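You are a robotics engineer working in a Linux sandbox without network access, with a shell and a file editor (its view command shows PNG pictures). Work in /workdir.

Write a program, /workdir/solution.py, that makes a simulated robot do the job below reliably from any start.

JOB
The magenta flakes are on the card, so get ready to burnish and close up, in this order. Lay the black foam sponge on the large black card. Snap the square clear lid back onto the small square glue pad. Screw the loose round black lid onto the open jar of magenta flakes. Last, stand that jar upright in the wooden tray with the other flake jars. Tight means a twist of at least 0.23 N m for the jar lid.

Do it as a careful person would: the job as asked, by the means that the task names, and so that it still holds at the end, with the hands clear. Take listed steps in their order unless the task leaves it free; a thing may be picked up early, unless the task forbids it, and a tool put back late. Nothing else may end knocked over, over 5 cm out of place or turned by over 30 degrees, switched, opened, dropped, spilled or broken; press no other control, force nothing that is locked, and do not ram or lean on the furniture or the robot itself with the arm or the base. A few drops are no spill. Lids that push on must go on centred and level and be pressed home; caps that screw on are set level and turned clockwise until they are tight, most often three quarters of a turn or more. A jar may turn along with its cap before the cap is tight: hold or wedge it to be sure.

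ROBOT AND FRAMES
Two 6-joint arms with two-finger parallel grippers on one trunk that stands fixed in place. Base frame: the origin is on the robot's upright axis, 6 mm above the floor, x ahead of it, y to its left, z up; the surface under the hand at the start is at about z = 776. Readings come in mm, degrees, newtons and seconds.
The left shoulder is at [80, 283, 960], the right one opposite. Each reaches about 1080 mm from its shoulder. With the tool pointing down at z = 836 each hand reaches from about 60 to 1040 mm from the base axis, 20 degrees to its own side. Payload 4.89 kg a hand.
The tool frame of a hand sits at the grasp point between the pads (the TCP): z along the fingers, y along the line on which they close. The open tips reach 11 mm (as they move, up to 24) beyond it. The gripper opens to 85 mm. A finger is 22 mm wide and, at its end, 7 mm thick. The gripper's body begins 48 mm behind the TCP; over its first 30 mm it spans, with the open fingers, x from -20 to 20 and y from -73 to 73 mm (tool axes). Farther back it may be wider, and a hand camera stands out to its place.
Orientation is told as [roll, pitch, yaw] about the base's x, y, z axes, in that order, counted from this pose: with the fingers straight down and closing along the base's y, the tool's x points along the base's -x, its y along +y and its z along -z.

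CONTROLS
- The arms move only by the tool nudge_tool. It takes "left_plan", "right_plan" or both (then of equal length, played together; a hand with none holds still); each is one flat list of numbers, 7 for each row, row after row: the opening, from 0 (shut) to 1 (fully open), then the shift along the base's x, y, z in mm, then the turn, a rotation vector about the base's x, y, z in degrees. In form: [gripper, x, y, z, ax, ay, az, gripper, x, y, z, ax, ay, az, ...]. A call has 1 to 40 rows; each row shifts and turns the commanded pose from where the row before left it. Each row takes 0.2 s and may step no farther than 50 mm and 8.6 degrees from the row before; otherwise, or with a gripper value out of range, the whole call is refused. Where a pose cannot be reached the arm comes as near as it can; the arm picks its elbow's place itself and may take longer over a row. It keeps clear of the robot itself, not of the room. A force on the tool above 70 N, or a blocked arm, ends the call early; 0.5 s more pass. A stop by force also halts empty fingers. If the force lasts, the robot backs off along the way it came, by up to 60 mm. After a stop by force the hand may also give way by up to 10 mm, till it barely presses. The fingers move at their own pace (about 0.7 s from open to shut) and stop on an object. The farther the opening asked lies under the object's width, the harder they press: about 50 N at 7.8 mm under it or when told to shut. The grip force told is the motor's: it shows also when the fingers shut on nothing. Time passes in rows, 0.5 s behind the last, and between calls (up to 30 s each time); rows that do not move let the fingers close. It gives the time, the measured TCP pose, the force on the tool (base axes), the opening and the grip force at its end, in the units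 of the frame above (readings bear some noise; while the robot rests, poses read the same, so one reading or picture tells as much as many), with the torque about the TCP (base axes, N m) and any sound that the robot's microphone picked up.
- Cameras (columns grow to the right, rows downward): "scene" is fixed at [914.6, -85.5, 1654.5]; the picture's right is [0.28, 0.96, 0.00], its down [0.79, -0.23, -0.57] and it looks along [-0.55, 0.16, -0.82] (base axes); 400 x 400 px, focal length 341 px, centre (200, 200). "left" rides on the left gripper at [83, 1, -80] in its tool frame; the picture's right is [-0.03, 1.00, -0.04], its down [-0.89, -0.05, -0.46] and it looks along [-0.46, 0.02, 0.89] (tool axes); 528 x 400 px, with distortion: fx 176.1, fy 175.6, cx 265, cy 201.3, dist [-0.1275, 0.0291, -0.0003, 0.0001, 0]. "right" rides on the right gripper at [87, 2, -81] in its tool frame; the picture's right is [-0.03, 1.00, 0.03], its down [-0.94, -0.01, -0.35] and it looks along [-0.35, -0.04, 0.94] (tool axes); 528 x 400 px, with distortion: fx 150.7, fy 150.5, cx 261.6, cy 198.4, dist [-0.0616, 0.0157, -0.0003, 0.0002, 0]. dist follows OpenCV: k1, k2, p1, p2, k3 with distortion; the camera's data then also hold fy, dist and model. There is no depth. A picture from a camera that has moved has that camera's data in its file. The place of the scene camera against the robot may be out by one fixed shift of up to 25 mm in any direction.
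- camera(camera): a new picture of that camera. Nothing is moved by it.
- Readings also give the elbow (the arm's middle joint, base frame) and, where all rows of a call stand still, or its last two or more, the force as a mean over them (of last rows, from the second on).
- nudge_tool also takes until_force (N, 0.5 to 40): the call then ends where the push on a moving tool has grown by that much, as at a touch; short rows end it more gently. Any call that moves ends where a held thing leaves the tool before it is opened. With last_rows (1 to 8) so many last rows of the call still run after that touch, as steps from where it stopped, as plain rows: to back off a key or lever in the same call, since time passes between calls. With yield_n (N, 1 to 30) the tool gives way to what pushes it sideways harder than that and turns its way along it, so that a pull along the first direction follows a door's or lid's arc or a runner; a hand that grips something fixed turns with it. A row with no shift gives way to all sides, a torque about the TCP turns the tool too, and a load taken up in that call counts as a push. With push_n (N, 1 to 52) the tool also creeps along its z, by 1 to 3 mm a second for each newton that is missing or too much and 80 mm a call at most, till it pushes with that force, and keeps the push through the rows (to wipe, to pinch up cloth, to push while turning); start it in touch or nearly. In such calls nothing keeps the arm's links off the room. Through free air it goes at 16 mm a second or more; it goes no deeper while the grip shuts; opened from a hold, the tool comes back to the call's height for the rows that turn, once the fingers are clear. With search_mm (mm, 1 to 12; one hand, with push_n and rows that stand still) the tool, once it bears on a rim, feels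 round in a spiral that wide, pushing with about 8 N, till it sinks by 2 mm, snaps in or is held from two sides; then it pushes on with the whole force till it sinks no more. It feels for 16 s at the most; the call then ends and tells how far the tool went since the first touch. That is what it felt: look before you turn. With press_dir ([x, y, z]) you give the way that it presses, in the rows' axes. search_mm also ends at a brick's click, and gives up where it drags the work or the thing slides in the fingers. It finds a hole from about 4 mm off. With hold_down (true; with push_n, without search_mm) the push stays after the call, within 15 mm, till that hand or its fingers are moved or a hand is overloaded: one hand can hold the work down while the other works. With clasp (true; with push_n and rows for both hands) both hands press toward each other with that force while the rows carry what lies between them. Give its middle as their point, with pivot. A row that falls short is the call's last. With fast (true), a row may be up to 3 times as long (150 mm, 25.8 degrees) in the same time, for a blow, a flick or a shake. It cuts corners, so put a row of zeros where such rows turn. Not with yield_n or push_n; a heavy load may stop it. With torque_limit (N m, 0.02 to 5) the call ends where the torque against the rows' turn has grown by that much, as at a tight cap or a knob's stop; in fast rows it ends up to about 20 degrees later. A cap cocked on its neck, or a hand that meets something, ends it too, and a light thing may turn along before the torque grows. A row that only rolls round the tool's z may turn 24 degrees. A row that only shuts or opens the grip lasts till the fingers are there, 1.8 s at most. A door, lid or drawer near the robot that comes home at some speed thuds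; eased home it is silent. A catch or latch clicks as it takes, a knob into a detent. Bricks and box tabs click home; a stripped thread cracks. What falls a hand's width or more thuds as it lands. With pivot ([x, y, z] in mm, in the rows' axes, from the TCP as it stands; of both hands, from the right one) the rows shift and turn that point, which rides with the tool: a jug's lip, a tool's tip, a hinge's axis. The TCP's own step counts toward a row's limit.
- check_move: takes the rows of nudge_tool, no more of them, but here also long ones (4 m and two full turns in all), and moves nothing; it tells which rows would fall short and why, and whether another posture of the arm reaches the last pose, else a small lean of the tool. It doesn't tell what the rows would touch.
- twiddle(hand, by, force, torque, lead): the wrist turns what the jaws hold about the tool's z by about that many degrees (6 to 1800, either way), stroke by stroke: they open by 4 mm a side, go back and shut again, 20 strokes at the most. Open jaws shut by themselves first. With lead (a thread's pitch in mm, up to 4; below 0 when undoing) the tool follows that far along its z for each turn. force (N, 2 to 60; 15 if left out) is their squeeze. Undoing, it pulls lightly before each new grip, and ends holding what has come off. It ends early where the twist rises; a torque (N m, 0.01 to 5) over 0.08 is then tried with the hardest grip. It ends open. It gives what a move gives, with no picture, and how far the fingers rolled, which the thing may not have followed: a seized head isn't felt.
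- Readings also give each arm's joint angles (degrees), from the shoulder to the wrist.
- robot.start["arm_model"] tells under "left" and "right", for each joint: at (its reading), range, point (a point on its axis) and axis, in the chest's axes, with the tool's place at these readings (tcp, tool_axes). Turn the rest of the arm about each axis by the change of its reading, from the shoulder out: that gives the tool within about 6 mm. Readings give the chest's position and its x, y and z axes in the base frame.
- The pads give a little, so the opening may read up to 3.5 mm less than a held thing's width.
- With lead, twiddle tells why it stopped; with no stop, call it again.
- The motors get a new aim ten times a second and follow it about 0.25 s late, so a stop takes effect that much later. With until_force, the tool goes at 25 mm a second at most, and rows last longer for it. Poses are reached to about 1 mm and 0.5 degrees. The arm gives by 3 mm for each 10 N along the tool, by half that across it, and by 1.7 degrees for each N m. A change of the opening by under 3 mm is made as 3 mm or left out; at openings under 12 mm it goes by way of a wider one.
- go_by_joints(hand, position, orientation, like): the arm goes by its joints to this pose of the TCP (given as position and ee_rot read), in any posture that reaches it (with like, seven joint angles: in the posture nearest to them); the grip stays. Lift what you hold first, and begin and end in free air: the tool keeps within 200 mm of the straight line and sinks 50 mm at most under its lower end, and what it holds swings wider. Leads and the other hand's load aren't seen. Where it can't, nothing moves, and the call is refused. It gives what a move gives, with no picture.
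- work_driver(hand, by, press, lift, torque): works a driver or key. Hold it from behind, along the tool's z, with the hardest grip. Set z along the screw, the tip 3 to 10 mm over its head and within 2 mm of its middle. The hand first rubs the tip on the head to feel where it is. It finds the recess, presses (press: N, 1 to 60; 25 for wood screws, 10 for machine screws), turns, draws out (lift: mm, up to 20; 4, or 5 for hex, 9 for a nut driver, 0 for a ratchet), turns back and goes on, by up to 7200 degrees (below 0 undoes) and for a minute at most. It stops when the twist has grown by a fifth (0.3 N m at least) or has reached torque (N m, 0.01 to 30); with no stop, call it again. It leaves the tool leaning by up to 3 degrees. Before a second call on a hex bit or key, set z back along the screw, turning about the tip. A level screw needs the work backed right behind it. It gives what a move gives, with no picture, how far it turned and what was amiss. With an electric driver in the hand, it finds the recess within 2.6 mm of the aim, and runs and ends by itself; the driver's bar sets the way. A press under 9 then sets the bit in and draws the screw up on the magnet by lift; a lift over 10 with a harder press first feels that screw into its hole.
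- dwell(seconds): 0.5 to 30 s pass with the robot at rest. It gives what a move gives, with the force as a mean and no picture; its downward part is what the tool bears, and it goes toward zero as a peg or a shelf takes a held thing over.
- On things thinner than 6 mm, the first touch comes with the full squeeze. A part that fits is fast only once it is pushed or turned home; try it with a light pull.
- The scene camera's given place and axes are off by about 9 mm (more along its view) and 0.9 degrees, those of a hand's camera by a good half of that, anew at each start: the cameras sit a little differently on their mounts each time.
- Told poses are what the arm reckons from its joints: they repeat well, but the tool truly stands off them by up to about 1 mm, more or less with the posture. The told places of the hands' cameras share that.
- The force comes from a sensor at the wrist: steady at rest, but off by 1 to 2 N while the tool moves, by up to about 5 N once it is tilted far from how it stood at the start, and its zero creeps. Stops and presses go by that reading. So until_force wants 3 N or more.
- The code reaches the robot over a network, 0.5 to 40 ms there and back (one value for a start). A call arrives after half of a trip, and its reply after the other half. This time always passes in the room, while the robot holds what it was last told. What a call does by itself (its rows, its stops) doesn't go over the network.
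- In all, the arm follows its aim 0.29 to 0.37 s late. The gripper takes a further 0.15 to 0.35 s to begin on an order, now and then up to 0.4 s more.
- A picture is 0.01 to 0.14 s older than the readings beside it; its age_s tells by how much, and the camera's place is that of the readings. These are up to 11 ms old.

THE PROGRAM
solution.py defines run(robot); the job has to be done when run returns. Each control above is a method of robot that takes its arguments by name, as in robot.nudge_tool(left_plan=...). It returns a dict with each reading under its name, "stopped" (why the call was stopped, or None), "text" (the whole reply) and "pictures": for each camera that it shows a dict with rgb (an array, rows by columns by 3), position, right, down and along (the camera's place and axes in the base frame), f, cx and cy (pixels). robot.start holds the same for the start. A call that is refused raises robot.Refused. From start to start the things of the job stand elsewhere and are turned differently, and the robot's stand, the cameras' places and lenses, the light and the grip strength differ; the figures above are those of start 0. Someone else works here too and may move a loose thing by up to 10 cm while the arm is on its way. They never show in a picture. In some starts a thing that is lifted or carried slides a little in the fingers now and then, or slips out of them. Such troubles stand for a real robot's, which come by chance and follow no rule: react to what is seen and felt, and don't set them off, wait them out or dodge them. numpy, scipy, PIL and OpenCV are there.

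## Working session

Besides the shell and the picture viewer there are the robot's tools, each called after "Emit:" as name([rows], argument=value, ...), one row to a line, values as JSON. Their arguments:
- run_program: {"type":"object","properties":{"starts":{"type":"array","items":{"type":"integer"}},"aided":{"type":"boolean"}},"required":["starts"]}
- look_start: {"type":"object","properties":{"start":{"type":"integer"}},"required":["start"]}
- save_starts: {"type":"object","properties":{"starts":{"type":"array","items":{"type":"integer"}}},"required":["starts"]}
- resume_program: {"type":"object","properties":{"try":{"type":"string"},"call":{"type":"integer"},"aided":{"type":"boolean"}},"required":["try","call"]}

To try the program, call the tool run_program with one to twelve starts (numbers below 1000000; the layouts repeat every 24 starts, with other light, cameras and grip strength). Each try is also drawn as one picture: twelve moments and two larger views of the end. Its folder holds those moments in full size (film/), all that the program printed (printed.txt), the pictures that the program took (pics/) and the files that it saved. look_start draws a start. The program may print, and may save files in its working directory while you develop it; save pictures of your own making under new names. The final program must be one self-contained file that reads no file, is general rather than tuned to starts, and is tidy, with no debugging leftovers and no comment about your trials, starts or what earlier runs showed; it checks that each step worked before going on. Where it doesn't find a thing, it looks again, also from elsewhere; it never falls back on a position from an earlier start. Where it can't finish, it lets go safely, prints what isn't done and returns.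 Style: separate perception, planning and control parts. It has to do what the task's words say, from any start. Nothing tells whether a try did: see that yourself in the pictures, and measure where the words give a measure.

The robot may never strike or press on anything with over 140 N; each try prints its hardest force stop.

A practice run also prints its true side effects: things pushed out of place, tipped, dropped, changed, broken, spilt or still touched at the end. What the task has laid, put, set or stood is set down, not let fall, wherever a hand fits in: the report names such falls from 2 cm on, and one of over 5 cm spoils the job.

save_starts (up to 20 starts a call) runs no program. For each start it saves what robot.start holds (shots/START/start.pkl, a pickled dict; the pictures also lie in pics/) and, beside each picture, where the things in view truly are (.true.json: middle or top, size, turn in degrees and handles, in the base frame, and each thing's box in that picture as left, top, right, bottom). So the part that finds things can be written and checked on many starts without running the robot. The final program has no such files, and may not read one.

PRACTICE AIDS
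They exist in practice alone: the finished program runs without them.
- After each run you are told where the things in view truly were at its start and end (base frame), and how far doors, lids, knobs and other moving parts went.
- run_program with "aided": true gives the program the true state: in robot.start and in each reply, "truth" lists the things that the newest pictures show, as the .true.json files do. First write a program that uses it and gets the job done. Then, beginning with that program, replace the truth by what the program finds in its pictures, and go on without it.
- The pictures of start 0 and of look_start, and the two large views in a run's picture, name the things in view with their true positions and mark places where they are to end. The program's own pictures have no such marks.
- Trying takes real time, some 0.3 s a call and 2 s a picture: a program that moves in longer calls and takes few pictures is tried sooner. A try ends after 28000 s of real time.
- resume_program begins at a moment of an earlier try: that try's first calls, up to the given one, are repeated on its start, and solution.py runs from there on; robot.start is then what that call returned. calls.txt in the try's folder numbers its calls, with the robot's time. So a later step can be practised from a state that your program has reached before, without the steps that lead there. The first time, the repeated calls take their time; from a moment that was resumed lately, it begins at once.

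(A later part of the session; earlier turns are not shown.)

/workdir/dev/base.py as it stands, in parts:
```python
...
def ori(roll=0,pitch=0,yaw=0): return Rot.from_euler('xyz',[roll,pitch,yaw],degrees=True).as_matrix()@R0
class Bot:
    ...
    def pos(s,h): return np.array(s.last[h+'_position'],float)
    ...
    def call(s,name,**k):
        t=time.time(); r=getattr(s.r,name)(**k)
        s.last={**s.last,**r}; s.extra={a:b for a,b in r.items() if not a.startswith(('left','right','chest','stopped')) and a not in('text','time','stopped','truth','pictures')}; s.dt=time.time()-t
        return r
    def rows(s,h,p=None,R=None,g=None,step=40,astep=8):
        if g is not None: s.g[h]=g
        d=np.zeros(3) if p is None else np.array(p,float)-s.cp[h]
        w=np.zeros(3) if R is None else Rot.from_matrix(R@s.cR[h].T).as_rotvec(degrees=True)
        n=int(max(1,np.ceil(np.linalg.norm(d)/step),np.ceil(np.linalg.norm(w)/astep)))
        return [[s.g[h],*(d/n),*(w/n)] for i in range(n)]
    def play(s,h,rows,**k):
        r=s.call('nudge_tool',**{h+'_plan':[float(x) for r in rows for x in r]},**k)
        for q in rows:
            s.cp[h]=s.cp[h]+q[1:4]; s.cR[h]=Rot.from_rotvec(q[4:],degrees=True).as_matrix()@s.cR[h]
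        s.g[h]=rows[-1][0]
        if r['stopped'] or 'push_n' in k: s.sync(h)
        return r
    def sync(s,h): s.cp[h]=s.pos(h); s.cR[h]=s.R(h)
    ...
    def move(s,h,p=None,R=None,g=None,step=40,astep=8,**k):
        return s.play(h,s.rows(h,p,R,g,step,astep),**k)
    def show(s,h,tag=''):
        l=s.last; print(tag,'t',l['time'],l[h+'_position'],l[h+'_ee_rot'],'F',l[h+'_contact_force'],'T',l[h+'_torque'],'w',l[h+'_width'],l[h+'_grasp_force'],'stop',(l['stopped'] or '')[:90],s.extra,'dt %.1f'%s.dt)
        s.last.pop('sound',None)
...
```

```bash
cd /workdir; d=$(ls -d runs/* | tail -1); echo $d; cat $d/printed.txt | cut -c1-200 | head -32
```

```text
runs/008_start19
grip skew 12 t 7.0 [505.6, -282.5, 816.6] [0.0, 0.1, -28.7] F [-0.3, -0.1, 0.7] T [0.0, -0.06, 0.01] w 39.9 33.8 stop  {} dt 1.5
   TRUE pad lid [506.0, -283.0, 796.0] -130.0 0 [789.0, 802.0]
grip t 11.8 [505.6, -282.4, 816.6] [0.0, 0.1, -38.9] F [-0.6, 0.2, 0.8] T [-0.04, -0.08, 0.02] w 35.1 23.4 stop  {} dt 2.2
pad 0 0 0 first 823.7 t 18.0 [416.7, -180.8, 823.6] [0.2, 0.2, -50.8] F [-1.3, 1.0, 9.0] T [0.0, -0.09, 0.0] w 35.1 23.4 stop  {} dt 1.2
   TRUE mini stamp pad [417.0, -182.0, 797.0] 129.0 0 [789.0, 804.0]
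   TRUE pad lid [417.0, -182.0, 803.0] -141.0 0 [796.0, 809.0]
pad 1.5 0 0 first 823.5 t 22.6 [416.1, -180.1, 823.4] [0.2, -0.2, -51.3] F [-1.0, -0.7, 7.3] T [0.07, 0.02, 0.0] w 35.1 23.1 stop  {} dt 1.0
   TRUE mini stamp pad [416.0, -181.0, 797.0] 129.0 0 [789.0, 804.0]
   TRUE pad lid [417.0, -181.0, 803.0] -141.0 0 [796.0, 809.0]
pad 0 1.5 0 first 823.5 t 27.2 [417.4, -179.6, 823.3] [-0.3, 0.0, -50.8] F [-1.9, -0.9, 9.2] T [0.06, -0.04, 0.0] w 35.1 23.6 stop  {} dt 1.0
   TRUE mini stamp pad [418.0, -181.0, 797.0] 130.0 0 [789.0, 804.0]
   TRUE pad lid [418.0, -180.0, 803.0] -141.0 0 [796.0, 809.0]
pad 2.5 0 0 first 825.2 t 31.7 [417.0, -179.4, 825.2] [0.0, 0.3, -50.2] F [-0.9, -0.2, 8.5] T [-0.06, 0.12, 0.01] w 35.1 23.6 stop  {} dt 1.0
   TRUE mini stamp pad [417.0, -180.0, 797.0] 133.0 0 [789.0, 804.0]
   TRUE pad lid [417.0, -180.0, 804.0] -140.0 0 [798.0, 811.0]
pad 0 -2.5 0 first 831.5 t 35.6 [414.8, -181.8, 828.0] [-0.2, 0.1, -46.9] F [0.3, 0.0, 0.2] T [-0.01, 0.01, -0.01] w 35.1 23.2 stop  {} dt 1.0
   TRUE mini stamp pad [417.0, -181.0, 797.0] 133.0 0 [789.0, 804.0]
   TRUE pad lid [415.0, -183.0, 807.0] -137.0 0 [801.0, 813.0]
pad 4 0 0 first 825.4 t 40.2 [414.7, -178.0, 823.5] [0.4, -0.2, -46.9] F [-1.4, -0.2, 5.2] T [-0.01, 0.0, 0.0] w 34.8 22.9 stop  {} dt 1.3
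   TRUE mini stamp pad [416.0, -179.0, 797.0] 134.0 0 [789.0, 804.0]
   TRUE pad lid [416.0, -179.0, 803.0] -137.0 0 [796.0, 809.0]
pad 0 0 4 first 825.6 t 44.6 [416.8, -178.4, 825.4] [-0.1, 0.3, -42.1] F [-0.9, -0.3, 8.4] T [0.12, -0.02, 0.02] w 34.8 23.1 stop  {} dt 1.1
   TRUE mini stamp pad [416.0, -179.0, 797.0] 134.0 0 [789.0, 804.0]
   TRUE pad lid [417.0, -179.0, 805.0] -132.0 1 [798.0, 811.0]
pad 0 0 -8 first 825.3 t 49.3 [416.3, -178.6, 825.1] [0.4, 0.1, -53.6] F [-1.3, -0.7, 8.6] T [0.05, 0.08, 0.02] w 34.8 23.2 stop  {} dt 1.0
   TRUE mini stamp pad [416.0, -180.0, 797.0] 134.0 0 [789.0, 804.0]
   TRUE pad lid [417.0, -179.0, 805.0] -144.0 0 [798.0, 811.0]
pad 0 0 14 first 831.3 t 53.5 [416.5, -179.7, 831.2] [0.0, 0.0, -32.2] F [-0.6, -0.3, 8.5] T [0.03, 0.1, 0.01] w 34.8 23.2 stop  {} dt 0.9
   TRUE mini stamp pad [416.0, -180.0, 797.0] 134.0 0 [789.0, 804.0]
   TRUE pad lid [418.0, -181.0, 811.0] -122.0 1 [804.0, 817.0]
jar 0 0 first 834.3 t 70.8 [450.3, 49.9, 834.2] [0.3, 0.1, 0.2] F [-1.0, -1.0, 9.4] T [0.0, 0.06, -0.01] w 42.0 39.5 stop  {} dt 2.3
   TRUE magenta flake jar [450.0, 50.0, 803.0] -107.0 0 [789.0, 816.0]
```

```bash
cd /workdir; cat dev/base.py > solution.py; cat >> solution.py <<'EOF'
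def run(robot):
    b=Bot(robot); T={}
    def note():
        for t in b.last['truth']:
            if 'centre' not in t:
                if t['name']=='wooden jar tray': T['tray']=dict(t,centre=t['top'])
                continue
            n=t['name']
            if n=='jar lid' and t['foot_top_z'][0]>z+8: continue
            T[n]=t
    z=[t for t in robot.start['truth'] if t['name']=='mini stamp pad'][0]['foot_top_z'][0]
    note()
    for c,p in robot.start['pictures'].items(): b.log.append(dict(tag='start',cam=c,pic=dict(p),state={k:v for k,v in robot.start.items() if k!='pictures'}))
    def pic(h,tag): b.pic(h,tag); note()
    def both(pl,pr):
        n=max(len(b.rows('left',pl,ori())),len(b.rows('right',pr,ori()))); k={}
        for h,p in(('left',pl),('right',pr)):
            r=np.array(b.rows(h,p,ori())); r=[1,*(r[:,1:].sum(0)/n)]; k[h+'_plan']=[float(x) for x in r*n]; b.cp[h]=np.array(p,float); b.cR[h]=ori()
        b.call('nudge_tool',**k)
    yaw={'left':0,'right':0}
    def go(h,p,y,pitch=0):
        if abs(y-yaw[h])>30 and abs(b.cR[h][2,2])>.999:
            n=int(np.ceil(abs(y-yaw[h])/23)); ax=-b.cR[h][:,2]; b.play(h,[[1,0,0,0,*(ax*(y-yaw[h])/n)]]*n)
        yaw[h]=y
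        R=ori(0,pitch,y)
        if np.linalg.norm(b.cp[h]-p)>.1 or np.abs(R-b.cR[h]).max()>1e-3: b.move(h,p,R,step=48)
        if b.last['stopped'] or np.linalg.norm(b.pos(h)-p)>3: b.show(h,'SHORT %s'%p); print(b.last['text']); b.sync(h)
    for x in (850,640,430):
        both([x,230,976],[x,-230,976]); pic('left','survey'); pic('right','survey')
    both([430,480,976],[430,-480,976]); pic('scene','survey')
    for h,sg,names in(('right',-1,['pad lid','mini stamp pad']),('left',1,['burnishing sponge','jar lid','magenta flake jar','tray'])):
        cs=np.array(T['large black card']['corners'])[:,:2]; cs=cs[np.argsort(cs[:,0])[:2]]; c=cs[np.argmax(cs[:,1]*sg)]
        c=c+[40,0]
        go(h,[*c,z+130],0)
        for d,y,pt in[([0,0,80],-100,0),([0,0,80],100,0),([50,0,80],0,0),([20,-50*sg,130],0,0),([0,0,80],0,20)]:
            go(h,np.array([*c,z])+d,y-sg*20,pt); pic(h,'calib')
        go(h,[*c,z+100],0)
        for n in names:
            if n not in T: print('missing',n); continue
            c=np.array(T[n]['centre'][:2]); v=c-[60,420*sg]; ph=np.degrees(np.arctan2(v[1],v[0])); u=v/np.linalg.norm(v)
            if n=='burnishing sponge':
                c2=np.array([60,420*sg])+u*min(880,np.linalg.norm(v))
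                for y in(-50,20,-110):
                    go(h,[*c2,z+85],y); pic(h,n)
                go(h,[*c2,z+100],0); continue
            if n=='tray':
                go(h,[*(c+u*50),z+110],ph); pic(h,n); go(h,[*c,z+110],ph+120); pic(h,n); continue
            go(h,[*(c+u*83),z+60],ph); pic(h,n+' top')
            c=np.array(T[n]['centre'][:2])
            for y in(-135,-45,45,135):
                go(h,[*c,z+55],ph+y); pic(h,n)
            go(h,[*(c+np.array([-u[1],u[0]])*83),z+60],ph+90); pic(h,n+' top')
        go(h,b.cp[h]+[0,0,60],0); go(h,[430,480*sg,976],0)
EOF
```

```text
(no output)
```

Emit:
run_program(starts=[0,2,5,8], aided=true)

```text
start 0: the program ran to its end; ended at 114 s after 119 calls; force stops 0; side effects: none; picture: runs/009_start0/film.png
truly, at the start (base frame, mm): burnishing sponge middle [742.0, 281.0, 789.0]; large black card middle [610.0, -14.0, 776.0], its own corners [[487.0, 117.0, 776.0], [517.0, -167.0, 776.0], [732.0, -145.0, 777.0], [702.0, 140.0, 776.0]], 100% lying open; mini stamp pad middle [311.0, -191.0, 781.0], turned 52.0 degrees; magenta flake jar middle [365.0, 173.0, 787.0], turned 146.0 degrees; wooden jar tray top [311.0, 327.0, 777.0], turned -176.0 degrees; heart stamp middle [630.0, 373.0, 798.0], turned -110.0 degrees; pen cap middle [627.0, -272.0, 782.0], turned -93.0 degrees; ring stamp middle [544.0, 421.0, 798.0], turned -71.0 degrees; soft mop brush middle [497.0, 402.0, 781.0], turned -6.0 degrees; glue pen middle [579.0, -268.0, 782.0], turned -93.0 degrees; small non-stick sheet middle [789.0, -290.0, 776.0], its own corners [[825.0, -201.0, 776.0], [694.0, -274.0, 776.0], [753.0, -379.0, 776.0], [884.0, -306.0, 776.0]], 100% lying open; star stamp middle [720.0,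 476.0, 798.0], turned -137.0 degrees; jar lid middle [619.0, 544.0, 797.0], turned -48.0 degrees; blister tray middle [734.0, 278.0, 784.0], turned -77.0 degrees; jar lid middle [361.0, 357.0, 801.0], turned -143.0 degrees; jar lid middle [364.0, 304.0, 801.0], turned 142.0 degrees
truly, at the end (base frame, mm): burnishing sponge middle [742.0, 281.0, 789.0]; large black card middle [610.0, -14.0, 776.0], its own corners [[487.0, 117.0, 776.0], [517.0, -167.0, 776.0], [732.0, -145.0, 777.0], [702.0, 140.0, 776.0]], 100% lying open; mini stamp pad middle [311.0, -191.0, 781.0], turned 52.0 degrees; magenta flake jar middle [365.0, 173.0, 787.0], turned 146.0 degrees; wooden jar tray top [311.0, 327.0, 777.0], turned -176.0 degrees; ring stamp middle [544.0, 421.0, 798.0], turned -71.0 degrees; jar lid middle [361.0, 357.0, 801.0], turned -143.0 degrees; soft mop brush middle [497.0, 402.0, 781.0], turned -6.0 degrees; green flake jar middle [361.0, 357.0, 791.0], turned -143.0 degrees; jar lid middle [364.0, 304.0, 801.0], turned 142.0 degrees; gold flake jar middle [364.0, 304.0, 791.0], turned 142.0 degrees; jar lid middle [619.0, 544.0, 797.0], turned -48.0 degrees; small dish middle [561.0, 617.0, 788.0], turned -140.0 degrees; card blank middle [591.0, -571.0, 774.0], its own corners [[514.0, -524.0, 774.0], [521.0, -629.0, 774.0], [669.0, -618.0, 774.0], [661.0, -513.0, 774.0]], 100% lying open; jar lid middle [312.0, 300.0, 801.0], turned 167.0 degrees; empty jar middle [619.0, 544.0, 787.0], turned -48.0 degrees
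truly, parts that move: box dust tab turns from 95 (shut) to 0 (open) degrees: 0 at the start, 0 to 0 on the way, 0 at the end; box flap turns from 0 (shut) to 150 (open) degrees: 88 at the start, 88 to 88 on the way, 88 at the end; window box lid turns from 0 (shut) to 170 (open) degrees: -0 at the start, -0 to -0 on the way, -0 at the end

start 2: the program ran to its end; ended at 113 s after 119 calls; force stops 0; side effects: none; picture: runs/009_start2/film.png
truly, at the start (base frame, mm): burnishing sponge middle [901.0, 171.0, 790.0]; large black card middle [772.0, -125.0, 777.0], its own corners [[649.0, 5.0, 777.0], [681.0, -279.0, 777.0], [895.0, -255.0, 777.0], [863.0, 30.0, 777.0]], 100% lying open; mini stamp pad middle [435.0, -264.0, 782.0], turned 168.0 degrees; magenta flake jar middle [448.0, 103.0, 788.0], turned 122.0 degrees; wooden jar tray top [423.0, 369.0, 778.0], turned -115.0 degrees; glue pen middle [744.0, -379.0, 783.0], turned -93.0 degrees; pen cap middle [792.0, -383.0, 783.0], turned -93.0 degrees; pad lid middle [524.0, -374.0, 780.0], turned -30.0 degrees; ring stamp middle [724.0, 223.0, 799.0], turned -25.0 degrees; soft mop brush middle [656.0, 290.0, 782.0], turned -6.0 degrees; small non-stick sheet middle [954.0, -399.0, 776.0], its own corners [[989.0, -310.0, 776.0], [859.0, -384.0, 776.0], [919.0, -489.0, 776.0], [1049.0, -414.0, 776.0]], 100% lying open; paper sheet middle [791.0, -94.0, 776.0], its own corners [[666.0, 31.0, 776.0], [702.0, -246.0, 776.0], [916.0, -218.0, 776.0], [881.0, 59.0, 776.0]], 100% lying open; jar lid middle [527.0, -144.0, 780.0], turned -88.0 degrees; paper sheet middle [800.0, -94.0, 777.0], its own corners [[675.0, 31.0, 777.0], [711.0, -246.0, 777.0], [925.0, -218.0, 780.0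], [890.0, 58.0, 777.0]], 100% lying open; heart stamp middle [742.0, 343.0, 799.0], turned -124.0 degrees; jar lid middle [448.0, 358.0, 802.0], turned -132.0 degrees
truly, at the end (base frame, mm): burnishing sponge middle [901.0, 171.0, 790.0]; large black card middle [772.0, -125.0, 777.0], its own corners [[649.0, 5.0, 777.0], [681.0, -279.0, 777.0], [895.0, -255.0, 777.0], [863.0, 30.0, 777.0]], 100% lying open; mini stamp pad middle [435.0, -264.0, 782.0], turned 168.0 degrees; magenta flake jar middle [448.0, 103.0, 788.0], turned 122.0 degrees; wooden jar tray top [423.0, 369.0, 778.0], turned -115.0 degrees; jar lid middle [421.0, 428.0, 802.0], turned -82.0 degrees; jar lid middle [470.0, 405.0, 802.0], turned -157.0 degrees; gold flake jar middle [470.0, 405.0, 792.0], turned -157.0 degrees; jar lid middle [448.0, 358.0, 802.0], turned -132.0 degrees; wooden jar tray middle [423.0, 369.0, 783.0], turned -115.0 degrees; pad lid middle [524.0, -374.0, 780.0], turned -30.0 degrees; small dish middle [718.0, 521.0, 789.0], turned -87.0 degrees; kitchen scale tare button middle [673.0, 652.0, 793.0], slid to -0.0 (shut 0.0, open 2.0); soft mop brush middle [656.0, 290.0, 782.0], turned -6.0 degrees; glue pen middle [744.0, -379.0, 783.0], turned -93.0 degrees; heart stamp middle [742.0, 343.0, 799.0], turned -124.0 degrees
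truly, parts that move: box dust tab turns from 95 (shut) to 0 (open) degrees: -0 at the start, -0 to -0 on the way, -0 at the end; kitchen scale tare button slides from 0 (shut) to 2 (open) mm: -0 at the start, -0 to -0 on the way, -0 at the end; window box lid turns from 0 (shut) to 170 (open) degrees: -0 at the start, -0 to -0 on the way, -0 at the end; box flap turns from 0 (shut) to 150 (open) degrees: 88 at the start, 88 to 88 on the way, 88 at the end

start 5: the program ran to its end; ended at 116 s after 119 calls; force stops 0; side effects: none; picture: runs/009_start5/film.png
truly, at the start (base frame, mm): burnishing sponge middle [853.0, 232.0, 800.0]; large black card middle [685.0, -44.0, 787.0], its own corners [[580.0, 101.0, 787.0], [574.0, -185.0, 786.0], [790.0, -190.0, 787.0], [796.0, 96.0, 787.0]], 100% lying open; mini stamp pad middle [297.0, -154.0, 791.0], turned -82.0 degrees; magenta flake jar middle [528.0, 39.0, 797.0], turned 37.0 degrees; wooden jar tray top [474.0, 254.0, 788.0], turned -168.0 degrees; jar lid middle [519.0, 291.0, 811.0], turned -135.0 degrees; jar lid middle [530.0, 239.0, 811.0], turned 150.0 degrees; jar lid middle [480.0, 227.0, 811.0], turned 175.0 degrees; soft mop brush middle [626.0, 382.0, 792.0], turned -13.0 degrees; wooden jar tray middle [474.0, 254.0, 793.0], turned -168.0 degrees; ring stamp middle [706.0, 345.0, 808.0], turned -35.0 degrees; heart stamp middle [704.0, 417.0, 808.0], turned -76.0 degrees; glue pen middle [623.0, -293.0, 792.0], turned -101.0 degrees; pen cap middle [670.0, -303.0, 793.0], turned -101.0 degrees; pad lid middle [423.0, -280.0, 790.0], turned -94.0 degrees; star stamp middle [834.0, 406.0, 808.0], turned -74.0 degrees
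truly, at the end (base frame, mm): burnishing sponge middle [853.0, 232.0, 800.0]; large black card middle [685.0, -44.0, 787.0], its own corners [[580.0, 101.0, 787.0], [574.0, -185.0, 786.0], [790.0, -190.0, 787.0], [796.0, 96.0, 787.0]], 100% lying open; mini stamp pad middle [304.0, -222.0, 791.0], turned -80.0 degrees; magenta flake jar middle [528.0, 39.0, 797.0], turned 37.0 degrees; wooden jar tray top [474.0, 254.0, 788.0], turned -168.0 degrees; jar lid middle [519.0, 291.0, 811.0], turned -135.0 degrees; pad lid middle [423.0, -280.0, 790.0], turned -94.0 degrees; green flake jar middle [519.0, 291.0, 801.0], turned -135.0 degrees; card blank middle [597.0, -595.0, 784.0], its own corners [[526.0, -539.0, 784.0], [520.0, -644.0, 784.0], [668.0, -651.0, 784.0], [674.0, -547.0, 784.0]], 100% lying open; soft mop brush middle [626.0, 382.0, 792.0], turned -13.0 degrees; wooden jar tray middle [474.0, 254.0, 793.0], turned -168.0 degrees; jar lid middle [480.0, 227.0, 811.0], turned 175.0 degrees; jar lid middle [530.0, 239.0, 811.0], turned 150.0 degrees; gold flake jar middle [530.0, 239.0, 801.0], turned 150.0 degrees; glue pen middle [623.0, -293.0, 792.0], turned -101.0 degrees; heart stamp middle [704.0, 417.0, 808.0], turned -76.0 degrees
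truly, parts that move: box dust tab turns from 95 (shut) to 0 (open) degrees: 0 at the start, 0 to 0 on the way, 0 at the end; window box lid turns from 0 (shut) to 170 (open) degrees: -0 at the start, -0 to -0 on the way, -0 at the end; box flap turns from 0 (shut) to 150 (open) degrees: 88 at the start, 88 to 88 on the way, 88 at the end

start 8: the program ran to its end; ended at 118 s after 119 calls; force stops 0; side effects: none; picture: runs/009_start8/film.png
truly, at the start (base frame, mm): burnishing sponge middle [969.0, 105.0, 795.0]; large black card middle [807.0, -175.0, 782.0], its own corners [[699.0, -31.0, 782.0], [699.0, -317.0, 781.0], [915.0, -318.0, 782.0], [915.0, -32.0, 782.0]], 100% lying open; mini stamp pad middle [501.0, -287.0, 786.0], turned -86.0 degrees; magenta flake jar middle [590.0, 202.0, 792.0], turned -156.0 degrees; wooden jar tray top [593.0, 364.0, 783.0], turned -27.0 degrees; pad lid middle [531.0, -410.0, 785.0], turned -55.0 degrees; jar lid middle [562.0, -166.0, 784.0], turned -95.0 degrees; glue pen middle [750.0, -424.0, 787.0], turned -99.0 degrees; jar lid middle [535.0, 363.0, 806.0], turned 6.0 degrees; pen cap middle [798.0, -433.0, 787.0], turned -99.0 degrees; soft mop brush middle [741.0, 250.0, 787.0], turned -174.0 degrees; jar lid middle [605.0, 388.0, 806.0], turned -44.0 degrees; wooden jar tray middle [593.0, 364.0, 788.0], turned -27.0 degrees; jar lid middle [559.0, 411.0, 806.0], turned -69.0 degrees; paper sheet middle [830.0, -146.0, 781.0], its own corners [[720.0, -8.0, 781.0], [724.0, -287.0, 781.0], [940.0, -284.0, 781.0], [936.0, -5.0, 781.0]], 100% lying open; paper sheet middle [839.0, -147.0, 781.0], its own corners [[729.0, -9.0, 781.0], [733.0, -289.0, 781.0], [949.0, -285.0, 784.0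], [945.0, -6.0, 781.0]], 100% lying open
truly, at the end (base frame, mm): burnishing sponge middle [969.0, 105.0, 795.0]; large black card middle [807.0, -175.0, 782.0], its own corners [[699.0, -31.0, 782.0], [699.0, -317.0, 781.0], [915.0, -318.0, 782.0], [915.0, -32.0, 782.0]], 100% lying open; mini stamp pad middle [501.0, -287.0, 786.0], turned -86.0 degrees; magenta flake jar middle [590.0, 202.0, 792.0], turned -156.0 degrees; wooden jar tray top [593.0, 364.0, 783.0], turned -27.0 degrees; jar lid middle [559.0, 411.0, 806.0], turned -69.0 degrees; pad lid middle [531.0, -410.0, 785.0], turned -55.0 degrees; jar lid middle [535.0, 363.0, 806.0], turned 6.0 degrees; gold flake jar middle [559.0, 411.0, 796.0], turned -69.0 degrees; green flake jar middle [535.0, 363.0, 796.0], turned 6.0 degrees; jar lid middle [605.0, 388.0, 806.0], turned -44.0 degrees; silver flake jar middle [605.0, 388.0, 796.0], turned -44.0 degrees; wooden jar tray middle [593.0, 364.0, 788.0], turned -27.0 degrees; glue pen middle [750.0, -424.0, 787.0], turned -99.0 degrees; jar lid middle [562.0, -166.0, 784.0], turned -95.0 degrees; pen cap middle [798.0, -433.0, 787.0], turned -99.0 degrees
truly, parts that move: window box lid turns from 0 (shut) to 170 (open) degrees: -0 at the start, -0 to -0 on the way, -0 at the end; box dust tab turns from 95 (shut) to 0 (open) degrees: -0 at the start, -0 to -0 on the way, -0 at the end; kitchen scale tare button slides from 0 (shut) to 2 (open) mm: -0 at the start, -0 to -0 on the way, -0 at the end
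```

```bash
cd /workdir; ls runs
```

```text
002_start19
003_start19
004_start19
005_start19
006_start19
007_start19
008_start19
009_start0
009_start2
009_start5
009_start8
```

Emit:
run_program(starts=[3,4,7,10,13,14,16,17], aided=true)

```text
start 3: the program ran to its end; ended at 114 s after 119 calls; force stops 0; side effects: none; picture: runs/010_start3/film.png
truly, at the start (base frame, mm): burnishing sponge middle [774.0, 223.0, 798.0]; large black card middle [623.0, -62.0, 785.0], its own corners [[509.0, 77.0, 785.0], [520.0, -209.0, 785.0], [736.0, -201.0, 786.0], [725.0, 85.0, 786.0]], 100% lying open; mini stamp pad middle [357.0, -140.0, 790.0], turned -60.0 degrees; magenta flake jar middle [318.0, 5.0, 796.0], turned -76.0 degrees; wooden jar tray top [284.0, 141.0, 787.0], turned 176.0 degrees; pen cap middle [623.0, -321.0, 791.0], turned -97.0 degrees; glue pen middle [575.0, -314.0, 791.0], turned -97.0 degrees; small non-stick sheet middle [783.0, -350.0, 785.0], its own corners [[825.0, -264.0, 785.0], [689.0, -328.0, 785.0], [741.0, -436.0, 785.0], [876.0, -372.0, 785.0]], 100% lying open; pad lid middle [377.0, -311.0, 789.0], turned -47.0 degrees; card blank middle [567.0, -617.0, 783.0], its own corners [[492.0, -565.0, 783.0], [493.0, -670.0, 783.0], [641.0, -669.0, 783.0], [640.0, -564.0, 783.0]], 100% lying open; jar lid middle [338.0, 164.0, 810.0], turned -151.0 degrees; soft mop brush middle [540.0, 360.0, 791.0], turned -171.0 degrees; jar lid middle [334.0, 110.0, 810.0], turned 134.0 degrees; ring stamp middle [605.0, 365.0, 807.0], turned -86.0 degrees; non-stick sheet middle [889.0, -325.0, 785.0], its own corners [[833.0, -175.0, 792.0], [755.0, -412.0, 785.0], [945.0, -475.0, 785.0], [1023.0, -237.0, 785.0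]], 100% lying open; embossing heat tool middle [810.0, -578.0, 810.0], turned 167.0 degrees
truly, at the end (base frame, mm): burnishing sponge middle [774.0, 223.0, 798.0]; large black card middle [623.0, -62.0, 785.0], its own corners [[509.0, 77.0, 785.0], [520.0, -209.0, 785.0], [736.0, -201.0, 786.0], [725.0, 85.0, 786.0]], 100% lying open; mini stamp pad middle [357.0, -140.0, 790.0], turned -60.0 degrees; magenta flake jar middle [318.0, 5.0, 796.0], turned -76.0 degrees; wooden jar tray top [284.0, 141.0, 787.0], turned 176.0 degrees; pad lid middle [377.0, -311.0, 789.0], turned -47.0 degrees; soft mop brush middle [540.0, 360.0, 791.0], turned -171.0 degrees; ring stamp middle [605.0, 365.0, 807.0], turned -86.0 degrees; card blank middle [567.0, -617.0, 783.0], its own corners [[492.0, -565.0, 783.0], [493.0, -670.0, 783.0], [641.0, -669.0, 783.0], [640.0, -564.0, 783.0]], 100% lying open; heart stamp middle [640.0, 434.0, 807.0], turned -62.0 degrees; glue pen middle [575.0, -314.0, 791.0], turned -97.0 degrees; small dish middle [630.0, 589.0, 797.0], turned -141.0 degrees; pen cap middle [623.0, -321.0, 791.0], turned -97.0 degrees; star stamp middle [731.0, 422.0, 807.0], turned -45.0 degrees; card blank middle [566.0, -747.0, 783.0], its own corners [[498.0, -687.0, 783.0], [486.0, -791.0, 783.0], [633.0, -808.0, 783.0], [645.0, -704.0, 783.0]], 100% lying open; jar lid middle [338.0, 164.0, 810.0], turned -151.0 degrees
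truly, parts that move: box dust tab turns from 95 (shut) to 0 (open) degrees: 0 at the start, 0 to 0 on the way, 0 at the end; window box lid turns from 0 (shut) to 170 (open) degrees: -0 at the start, -0 to -0 on the way, -0 at the end; box flap turns from 0 (shut) to 150 (open) degrees: 88 at the start, 88 to 88 on the way, 88 at the end; kitchen scale tare button slides from 0 (shut) to 2 (open) mm: -0 at the start, -0 to -0 on the way, -0 at the end; dial turns from 0 (shut) to 355 (open) degrees: 0 at the start, 0 to 0 on the way, 0 at the end

start 4: the program ran to its end; ended at 116 s after 119 calls; force stops 0; side effects: none; picture: runs/010_start4/film.png
truly, at the start (base frame, mm): burnishing sponge middle [759.0, 296.0, 805.0]; large black card middle [628.0, 0.0, 792.0], its own corners [[505.0, 131.0, 792.0], [536.0, -153.0, 792.0], [751.0, -130.0, 792.0], [720.0, 154.0, 792.0]], 100% lying open; mini stamp pad middle [360.0, 34.0, 796.0], turned 179.0 degrees; magenta flake jar middle [455.0, -24.0, 802.0], turned 101.0 degrees; wooden jar tray top [337.0, 225.0, 793.0], turned -110.0 degrees; ring stamp middle [604.0, 362.0, 813.0], turned -93.0 degrees; soft mop brush middle [514.0, 415.0, 797.0], turned -6.0 degrees; glue pen middle [598.0, -254.0, 797.0], turned -93.0 degrees; jar lid middle [381.0, 264.0, 816.0], turned -152.0 degrees; pen cap middle [646.0, -258.0, 798.0], turned -93.0 degrees; heart stamp middle [620.0, 419.0, 813.0], turned -101.0 degrees; gold flake jar middle [381.0, 264.0, 806.0], turned -152.0 degrees; jar lid middle [363.0, 215.0, 816.0], turned -127.0 degrees; silver flake jar middle [363.0, 215.0, 806.0], turned -127.0 degrees; jar lid middle [330.0, 283.0, 816.0], turned -77.0 degrees; green flake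 jar middle [330.0, 283.0, 806.0], turned -77.0 degrees
truly, at the end (base frame, mm): burnishing sponge middle [759.0, 296.0, 805.0]; large black card middle [628.0, 0.0, 792.0], its own corners [[505.0, 131.0, 792.0], [536.0, -153.0, 792.0], [751.0, -130.0, 792.0], [720.0, 154.0, 792.0]], 100% lying open; mini stamp pad middle [360.0, 34.0, 796.0], turned 179.0 degrees; magenta flake jar middle [455.0, -24.0, 802.0], turned 101.0 degrees; wooden jar tray top [337.0, 225.0, 793.0], turned -110.0 degrees; soft mop brush middle [514.0, 415.0, 797.0], turned -6.0 degrees; jar lid middle [615.0, 547.0, 812.0], turned -22.0 degrees; heart stamp middle [620.0, 419.0, 813.0], turned -101.0 degrees; ring stamp middle [604.0, 362.0, 813.0], turned -93.0 degrees; jar lid middle [330.0, 283.0, 816.0], turned -77.0 degrees; card blank middle [611.0, -557.0, 789.0], its own corners [[534.0, -511.0, 789.0], [542.0, -615.0, 789.0], [689.0, -604.0, 789.0], [681.0, -499.0, 789.0]], 100% lying open; jar lid middle [381.0, 264.0, 816.0], turned -152.0 degrees; green flake jar middle [330.0, 283.0, 806.0], turned -77.0 degrees; gold flake jar middle [381.0, 264.0, 806.0], turned -152.0 degrees; pad lid middle [395.0, -248.0, 795.0], turned -148.0 degrees; star stamp middle [677.0, 469.0, 813.0], turned -111.0 degrees
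truly, parts that move: window box lid turns from 0 (shut) to 170 (open) degrees: -0 at the start, -0 to -0 on the way, -0 at the end; box dust tab turns from 95 (shut) to 0 (open) degrees: 0 at the start, 0 to 0 on the way, 0 at the end; box flap turns from 0 (shut) to 150 (open) degrees: 88 at the start, 88 to 88 on the way, 88 at the end

start 7: the program ran to its end; ended at 114 s after 119 calls; force stops 0; side effects: none; picture: runs/010_start7/film.png
truly, at the start (base frame, mm): burnishing sponge middle [755.0, 283.0, 799.0]; large black card middle [633.0, -16.0, 786.0], its own corners [[507.0, 110.0, 786.0], [546.0, -173.0, 786.0], [760.0, -143.0, 787.0], [721.0, 140.0, 787.0]], 100% lying open; mini stamp pad middle [461.0, -354.0, 791.0], turned -133.0 degrees; magenta flake jar middle [262.0, 113.0, 797.0], turned 67.0 degrees; wooden jar tray top [335.0, 224.0, 788.0], turned 158.0 degrees; jar lid middle [394.0, 230.0, 811.0], turned -169.0 degrees; jar lid middle [374.0, 180.0, 811.0], turned 116.0 degrees; paper sheet middle [652.0, 15.0, 786.0], its own corners [[524.0, 137.0, 786.0], [567.0, -139.0, 786.0], [780.0, -106.0, 786.0], [737.0, 170.0, 786.0]], 100% lying open; paper sheet middle [661.0, 15.0, 786.0], its own corners [[533.0, 137.0, 786.0], [576.0, -139.0, 786.0], [789.0, -106.0, 789.0], [746.0, 170.0, 786.0]], 100% lying open; ring stamp middle [613.0, 375.0, 808.0], turned -33.0 degrees; glue pen middle [612.0, -271.0, 792.0], turned -91.0 degrees; gold flake jar middle [374.0, 180.0, 801.0], turned 116.0 degrees; blister tray middle [748.0, 280.0, 795.0], turned -75.0 degrees; soft mop brush middle [509.0, 395.0, 791.0], turned -166.0 degrees; pen cap middle [660.0, -274.0, 792.0], turned -91.0 degrees; star stamp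 middle [698.0, 367.0, 808.0], turned -57.0 degrees
truly, at the end (base frame, mm): burnishing sponge middle [755.0, 283.0, 799.0]; large black card middle [633.0, -16.0, 786.0], its own corners [[507.0, 110.0, 786.0], [546.0, -173.0, 786.0], [760.0, -143.0, 787.0], [721.0, 140.0, 787.0]], 100% lying open; mini stamp pad middle [461.0, -354.0, 791.0], turned -133.0 degrees; magenta flake jar middle [262.0, 113.0, 797.0], turned 67.0 degrees; wooden jar tray top [335.0, 224.0, 788.0], turned 158.0 degrees; soft mop brush middle [509.0, 395.0, 791.0], turned -166.0 degrees; jar lid middle [604.0, 540.0, 807.0], turned -100.0 degrees; pad lid middle [396.0, -294.0, 790.0], turned -63.0 degrees; small dish middle [564.0, 630.0, 798.0], turned -69.0 degrees; ring stamp middle [613.0, 375.0, 808.0], turned -33.0 degrees; card blank middle [635.0, -574.0, 784.0], its own corners [[556.0, -530.0, 784.0], [567.0, -634.0, 784.0], [714.0, -618.0, 784.0], [703.0, -514.0, 784.0]], 100% lying open; jar lid middle [394.0, 230.0, 811.0], turned -169.0 degrees; heart stamp middle [683.0, 449.0, 808.0], turned -122.0 degrees; green flake jar middle [394.0, 230.0, 801.0], turned -169.0 degrees; glue pen middle [612.0, -271.0, 792.0], turned -91.0 degrees; wooden jar tray middle [335.0, 224.0, 793.0], turned 158.0 degrees
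truly, parts that move: box dust tab turns from 95 (shut) to 0 (open) degrees: 0 at the start, 0 to 0 on the way, 0 at the end; box flap turns from 0 (shut) to 150 (open) degrees: 88 at the start, 88 to 88 on the way, 88 at the end; window box lid turns from 0 (shut) to 170 (open) degrees: -0 at the start, -0 to -0 on the way, -0 at the end

start 10: the program ran to its end; ended at 112 s after 119 calls; force stops 0; side effects: none; picture: runs/010_start10/film.png
truly, at the start (base frame, mm): burnishing sponge middle [789.0, 223.0, 791.0]; large black card middle [644.0, -66.0, 779.0], its own corners [[528.0, 71.0, 778.0], [544.0, -215.0, 778.0], [760.0, -202.0, 779.0], [743.0, 83.0, 779.0]], 100% lying open; mini stamp pad middle [401.0, -366.0, 783.0], turned 54.0 degrees; magenta flake jar middle [481.0, -122.0, 789.0], turned 103.0 degrees; wooden jar tray top [436.0, 270.0, 780.0], turned 68.0 degrees; glue pen middle [601.0, -318.0, 784.0], turned -96.0 degrees; pen cap middle [649.0, -325.0, 784.0], turned -96.0 degrees; jar lid middle [442.0, 211.0, 803.0], turned 101.0 degrees; pad lid middle [400.0, -306.0, 782.0], turned -118.0 degrees; jar lid middle [411.0, 280.0, 803.0], turned 51.0 degrees; jar lid middle [392.0, 231.0, 803.0], turned 26.0 degrees; ring stamp middle [640.0, 292.0, 800.0], turned -74.0 degrees; wooden jar tray middle [436.0, 270.0, 785.0], turned 68.0 degrees; gold flake jar middle [392.0, 231.0, 793.0], turned 26.0 degrees; soft mop brush middle [551.0, 354.0, 784.0], turned -8.0 degrees; jar lid middle [398.0, -72.0, 781.0], turned -91.0 degrees
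truly, at the end (base frame, mm): burnishing sponge middle [789.0, 223.0, 791.0]; large black card middle [644.0, -66.0, 779.0], its own corners [[528.0, 71.0, 778.0], [544.0, -215.0, 778.0], [760.0, -202.0, 779.0], [743.0, 83.0, 779.0]], 100% lying open; mini stamp pad middle [401.0, -366.0, 783.0], turned 54.0 degrees; magenta flake jar middle [481.0, -122.0, 789.0], turned 103.0 degrees; wooden jar tray top [436.0, 270.0, 780.0], turned 68.0 degrees; pad lid middle [400.0, -306.0, 782.0], turned -118.0 degrees; jar lid middle [411.0, 280.0, 803.0], turned 51.0 degrees; soft mop brush middle [551.0, 354.0, 784.0], turned -8.0 degrees; silver flake jar middle [411.0, 280.0, 793.0], turned 51.0 degrees; small dish middle [621.0, 568.0, 790.0], turned -126.0 degrees; wooden jar tray middle [436.0, 270.0, 785.0], turned 68.0 degrees; jar lid middle [666.0, 475.0, 799.0], turned -104.0 degrees; card blank middle [600.0, -622.0, 776.0], its own corners [[524.0, -571.0, 776.0], [527.0, -676.0, 776.0], [675.0, -672.0, 776.0], [672.0, -567.0, 776.0]], 100% lying open; glue pen middle [601.0, -318.0, 784.0], turned -96.0 degrees; empty jar middle [666.0, 475.0, 789.0], turned -104.0 degrees; jar lid middle [392.0, 231.0, 803.0], turned 26.0 degrees
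truly, parts that move: box dust tab turns from 95 (shut) to 0 (open) degrees: 0 at the start, 0 to 0 on the way, 0 at the end; box flap turns from 0 (shut) to 150 (open) degrees: 88 at the start, 88 to 88 on the way, 88 at the end; window box lid turns from 0 (shut) to 170 (open) degrees: -0 at the start, -0 to -0 on the way, -0 at the end

start 13: the program ran to its end; ended at 110 s after 119 calls; force stops 0; side effects: none; picture: runs/010_start13/film.png
truly, at the start (base frame, mm): burnishing sponge middle [880.0, 251.0, 806.0]; large black card middle [755.0, -47.0, 793.0], its own corners [[630.0, 81.0, 793.0], [666.0, -203.0, 792.0], [880.0, -175.0, 793.0], [844.0, 108.0, 793.0]], 100% lying open; mini stamp pad middle [393.0, -131.0, 797.0], turned -17.0 degrees; magenta flake jar middle [572.0, -86.0, 803.0], turned 16.0 degrees; wooden jar tray top [476.0, 310.0, 794.0], turned -12.0 degrees; glue pen middle [730.0, -302.0, 798.0], turned -92.0 degrees; pen cap middle [779.0, -305.0, 799.0], turned -92.0 degrees; jar lid middle [481.0, 336.0, 817.0], turned -29.0 degrees; pad lid middle [514.0, -301.0, 796.0], turned -113.0 degrees; jar lid middle [420.0, 294.0, 817.0], turned 21.0 degrees; wooden jar tray middle [476.0, 310.0, 799.0], turned -12.0 degrees; soft mop brush middle [633.0, 366.0, 798.0], turned -4.0 degrees; jar lid middle [511.0, -70.0, 795.0], turned -87.0 degrees; jar lid middle [430.0, 346.0, 817.0], turned -54.0 degrees; paper sheet middle [774.0, -16.0, 792.0], its own corners [[647.0, 107.0, 792.0], [687.0, -170.0, 792.0], [901.0, -139.0, 792.0], [861.0, 138.0, 792.0]], 100% lying open; paper sheet middle [783.0, -16.0, 792.0], its own corners [[656.0, 107.0, 792.0], [696.0, -170.0, 792.0], [910.0, -139.0, 795.0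], [870.0, 137.0, 793.0]], 100% lying open
truly, at the end (base frame, mm): burnishing sponge middle [880.0, 251.0, 806.0]; large black card middle [755.0, -47.0, 793.0], its own corners [[630.0, 81.0, 793.0], [666.0, -203.0, 792.0], [880.0, -175.0, 793.0], [844.0, 108.0, 793.0]], 100% lying open; mini stamp pad middle [393.0, -131.0, 797.0], turned -17.0 degrees; magenta flake jar middle [572.0, -86.0, 803.0], turned 16.0 degrees; wooden jar tray top [476.0, 310.0, 794.0], turned -12.0 degrees; jar lid middle [430.0, 346.0, 817.0], turned -54.0 degrees; gold flake jar middle [430.0, 346.0, 807.0], turned -54.0 degrees; jar lid middle [481.0, 336.0, 817.0], turned -29.0 degrees; silver flake jar middle [481.0, 336.0, 807.0], turned -29.0 degrees; jar lid middle [420.0, 294.0, 817.0], turned 21.0 degrees; wooden jar tray middle [476.0, 310.0, 799.0], turned -12.0 degrees; green flake jar middle [420.0, 294.0, 807.0], turned 21.0 degrees; pad lid middle [514.0, -301.0, 796.0], turned -113.0 degrees; soft mop brush middle [633.0, 366.0, 798.0], turned -4.0 degrees; heart stamp middle [706.0, 443.0, 814.0], turned -78.0 degrees; small dish middle [690.0, 592.0, 805.0], turned -129.0 degrees
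truly, parts that move: box dust tab turns from 95 (shut) to 0 (open) degrees: 0 at the start, 0 to 0 on the way, 0 at the end; kitchen scale tare button slides from 0 (shut) to 2 (open) mm: -0 at the start, -0 to -0 on the way, -0 at the end; window box lid turns from 0 (shut) to 170 (open) degrees: -0 at the start, -0 to -0 on the way, -0 at the end; box flap turns from 0 (shut) to 150 (open) degrees: 88 at the start, 88 to 88 on the way, 88 at the end

start 14: the program ran to its end; ended at 113 s after 119 calls; force stops 0; side effects: none; picture: runs/010_start14/film.png
truly, at the start (base frame, mm): burnishing sponge middle [802.0, 286.0, 793.0]; large black card middle [673.0, -10.0, 780.0], its own corners [[549.0, 120.0, 780.0], [582.0, -164.0, 780.0], [796.0, -140.0, 781.0], [764.0, 144.0, 780.0]], 100% lying open; mini stamp pad middle [336.0, -330.0, 785.0], turned -130.0 degrees; magenta flake jar middle [461.0, 225.0, 791.0], turned 98.0 degrees; wooden jar tray top [423.0, 447.0, 781.0], turned -1.0 degrees; ring stamp middle [636.0, 357.0, 802.0], turned -48.0 degrees; soft mop brush middle [558.0, 405.0, 786.0], turned -168.0 degrees; heart stamp middle [709.0, 435.0, 802.0], turned -54.0 degrees; blister tray middle [795.0, 283.0, 788.0], turned -76.0 degrees; jar lid middle [668.0, 530.0, 801.0], turned -38.0 degrees; pad lid middle [440.0, -265.0, 784.0], turned -104.0 degrees; empty jar middle [668.0, 530.0, 791.0], turned -38.0 degrees; star stamp middle [767.0, 491.0, 802.0], turned -81.0 degrees; jar lid middle [423.0, 474.0, 805.0], turned -18.0 degrees; glue pen middle [645.0, -264.0, 786.0], turned -93.0 degrees; wooden jar tray middle [423.0, 447.0, 786.0], turned -1.0 degrees
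truly, at the end (base frame, mm): burnishing sponge middle [802.0, 286.0, 793.0]; large black card middle [673.0, -10.0, 780.0], its own corners [[549.0, 120.0, 780.0], [582.0, -164.0, 780.0], [796.0, -140.0, 781.0], [764.0, 144.0, 780.0]], 100% lying open; mini stamp pad middle [336.0, -330.0, 785.0], turned -130.0 degrees; magenta flake jar middle [461.0, 225.0, 791.0], turned 98.0 degrees; wooden jar tray top [423.0, 447.0, 781.0], turned -1.0 degrees; jar lid middle [423.0, 474.0, 805.0], turned -18.0 degrees; jar lid middle [371.0, 475.0, 805.0], turned -43.0 degrees; silver flake jar middle [423.0, 474.0, 795.0], turned -18.0 degrees; jar lid middle [370.0, 421.0, 805.0], turned 32.0 degrees; gold flake jar middle [371.0, 475.0, 795.0], turned -43.0 degrees; wooden jar tray middle [423.0, 447.0, 786.0], turned -1.0 degrees; green flake jar middle [370.0, 421.0, 795.0], turned 32.0 degrees; soft mop brush middle [558.0, 405.0, 786.0], turned -168.0 degrees; pad lid middle [440.0, -265.0, 784.0], turned -104.0 degrees; ring stamp middle [636.0, 357.0, 802.0], turned -48.0 degrees; jar lid middle [668.0, 530.0, 801.0], turned -38.0 degrees
truly, parts that move: box dust tab turns from 95 (shut) to 0 (open) degrees: 0 at the start, 0 to 0 on the way, 0 at the end; window box lid turns from 0 (shut) to 170 (open) degrees: -0 at the start, -0 to -0 on the way, -0 at the end; box flap turns from 0 (shut) to 150 (open) degrees: 88 at the start, 88 to 88 on the way, 88 at the end

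start 16: the program ran to its end; ended at 111 s after 120 calls; force stops 0; side effects: none; picture: runs/010_start16/film.png
truly, at the start (base frame, mm): burnishing sponge middle [751.0, 314.0, 796.0]; large black card middle [613.0, 22.0, 783.0], its own corners [[493.0, 155.0, 783.0], [517.0, -130.0, 783.0], [732.0, -112.0, 783.0], [709.0, 173.0, 783.0]], 100% lying open; mini stamp pad middle [271.0, -169.0, 788.0], turned -154.0 degrees; magenta flake jar middle [451.0, 4.0, 794.0], turned -122.0 degrees; wooden jar tray top [303.0, 224.0, 784.0], turned -94.0 degrees; ring stamp middle [588.0, 407.0, 805.0], turned -43.0 degrees; heart stamp middle [599.0, 464.0, 805.0], turned -140.0 degrees; soft mop brush middle [511.0, 440.0, 789.0], turned -169.0 degrees; blister tray middle [744.0, 311.0, 791.0], turned -78.0 degrees; glue pen middle [577.0, -232.0, 789.0], turned -95.0 degrees; pen cap middle [625.0, -237.0, 789.0], turned -95.0 degrees; star stamp middle [740.0, 511.0, 805.0], turned -27.0 degrees; jar lid middle [619.0, 569.0, 804.0], turned -103.0 degrees; pad lid middle [355.0, -225.0, 786.0], turned -73.0 degrees; jar lid middle [333.0, 274.0, 808.0], turned -136.0 degrees; gold flake jar middle [333.0, 274.0, 798.0], turned -136.0 degrees
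truly, at the end (base frame, mm): burnishing sponge middle [751.0, 314.0, 796.0]; large black card middle [613.0, 22.0, 783.0], its own corners [[493.0, 155.0, 783.0], [517.0, -130.0, 783.0], [732.0, -112.0, 783.0], [709.0, 173.0, 783.0]], 100% lying open; mini stamp pad middle [271.0, -169.0, 788.0], turned -154.0 degrees; magenta flake jar middle [451.0, 4.0, 794.0], turned -122.0 degrees; wooden jar tray top [303.0, 224.0, 784.0], turned -94.0 degrees; soft mop brush middle [511.0, 440.0, 789.0], turned -169.0 degrees; heart stamp middle [599.0, 464.0, 805.0], turned -140.0 degrees; ring stamp middle [588.0, 407.0, 805.0], turned -43.0 degrees; card blank middle [583.0, -535.0, 781.0], its own corners [[506.0, -487.0, 781.0], [512.0, -592.0, 781.0], [660.0, -584.0, 781.0], [654.0, -479.0, 781.0]], 100% lying open; jar lid middle [619.0, 569.0, 804.0], turned -103.0 degrees; jar lid middle [333.0, 274.0, 808.0], turned -136.0 degrees; jar lid middle [280.0, 278.0, 808.0], turned -61.0 degrees; card blank middle [588.0, -665.0, 781.0], its own corners [[518.0, -608.0, 781.0], [511.0, -712.0, 781.0], [658.0, -723.0, 781.0], [666.0, -618.0, 781.0]], 100% lying open; jar lid middle [330.0, 222.0, 808.0], turned -111.0 degrees; pad lid middle [355.0, -225.0, 786.0], turned -73.0 degrees; silver flake jar middle [330.0, 222.0, 798.0], turned -111.0 degrees
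truly, parts that move: window box lid turns from 0 (shut) to 170 (open) degrees: -0 at the start, -0 to -0 on the way, -0 at the end; box dust tab turns from 95 (shut) to 0 (open) degrees: 0 at the start, 0 to 0 on the way, 0 at the end; box flap turns from 0 (shut) to 150 (open) degrees: 88 at the start, 88 to 88 on the way, 88 at the end

start 17: the program ran to its end; ended at 115 s after 119 calls; force stops 0; side effects: none; picture: runs/010_start17/film.png
truly, at the start (base frame, mm): burnishing sponge middle [825.0, 190.0, 789.0]; large black card middle [658.0, -86.0, 776.0], its own corners [[553.0, 59.0, 776.0], [547.0, -227.0, 775.0], [763.0, -231.0, 776.0], [769.0, 55.0, 776.0]], 100% lying open; mini stamp pad middle [318.0, -196.0, 780.0], turned -173.0 degrees; magenta flake jar middle [359.0, 171.0, 786.0], turned -60.0 degrees; wooden jar tray top [473.0, 371.0, 777.0], turned 36.0 degrees; jar lid middle [447.0, 319.0, 800.0], turned 69.0 degrees; soft mop brush middle [599.0, 340.0, 781.0], turned -175.0 degrees; green flake jar middle [447.0, 319.0, 790.0], turned 69.0 degrees; ring stamp middle [666.0, 344.0, 797.0], turned -35.0 degrees; jar lid middle [457.0, 393.0, 800.0], turned 19.0 degrees; wooden jar tray middle [473.0, 371.0, 782.0], turned 36.0 degrees; jar lid middle [415.0, 363.0, 800.0], turned -6.0 degrees; glue pen middle [596.0, -335.0, 781.0], turned -101.0 degrees; heart stamp middle [716.0, 380.0, 797.0], turned -139.0 degrees; pen cap middle [643.0, -345.0, 781.0], turned -101.0 degrees; jar lid middle [744.0, 462.0, 796.0], turned -67.0 degrees
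truly, at the end (base frame, mm): burnishing sponge middle [825.0, 190.0, 789.0]; large black card middle [658.0, -86.0, 776.0], its own corners [[553.0, 59.0, 776.0], [547.0, -227.0, 775.0], [763.0, -231.0, 776.0], [769.0, 55.0, 776.0]], 100% lying open; mini stamp pad middle [318.0, -196.0, 780.0], turned -173.0 degrees; magenta flake jar middle [359.0, 171.0, 786.0], turned -60.0 degrees; wooden jar tray top [473.0, 371.0, 777.0], turned 36.0 degrees; jar lid middle [457.0, 393.0, 800.0], turned 19.0 degrees; silver flake jar middle [457.0, 393.0, 790.0], turned 19.0 degrees; jar lid middle [415.0, 363.0, 800.0], turned -6.0 degrees; wooden jar tray middle [473.0, 371.0, 782.0], turned 36.0 degrees; jar lid middle [447.0, 319.0, 800.0], turned 69.0 degrees; pad lid middle [399.0, -310.0, 779.0], turned -142.0 degrees; glue pen middle [596.0, -335.0, 781.0], turned -101.0 degrees; card blank middle [571.0, -637.0, 773.0], its own corners [[499.0, -581.0, 773.0], [494.0, -686.0, 773.0], [642.0, -693.0, 773.0], [647.0, -588.0, 773.0]], 100% lying open; soft mop brush middle [599.0, 340.0, 781.0], turned -175.0 degrees; pen cap middle [643.0, -345.0, 781.0], turned -101.0 degrees; ring stamp middle [666.0, 344.0, 797.0], turned -35.0 degrees
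truly, parts that move: window box lid turns from 0 (shut) to 170 (open) degrees: -0 at the start, -0 to -0 on the way, -0 at the end; box dust tab turns from 95 (shut) to 0 (open) degrees: 0 at the start, 0 to 0 on the way, 0 at the end; box flap turns from 0 (shut) to 150 (open) degrees: 88 at the start, 88 to 88 on the way, 88 at the end; kitchen scale tare button slides from 0 (shut) to 2 (open) mm: -0 at the start, -0 to -0 on the way, -0 at the end
```

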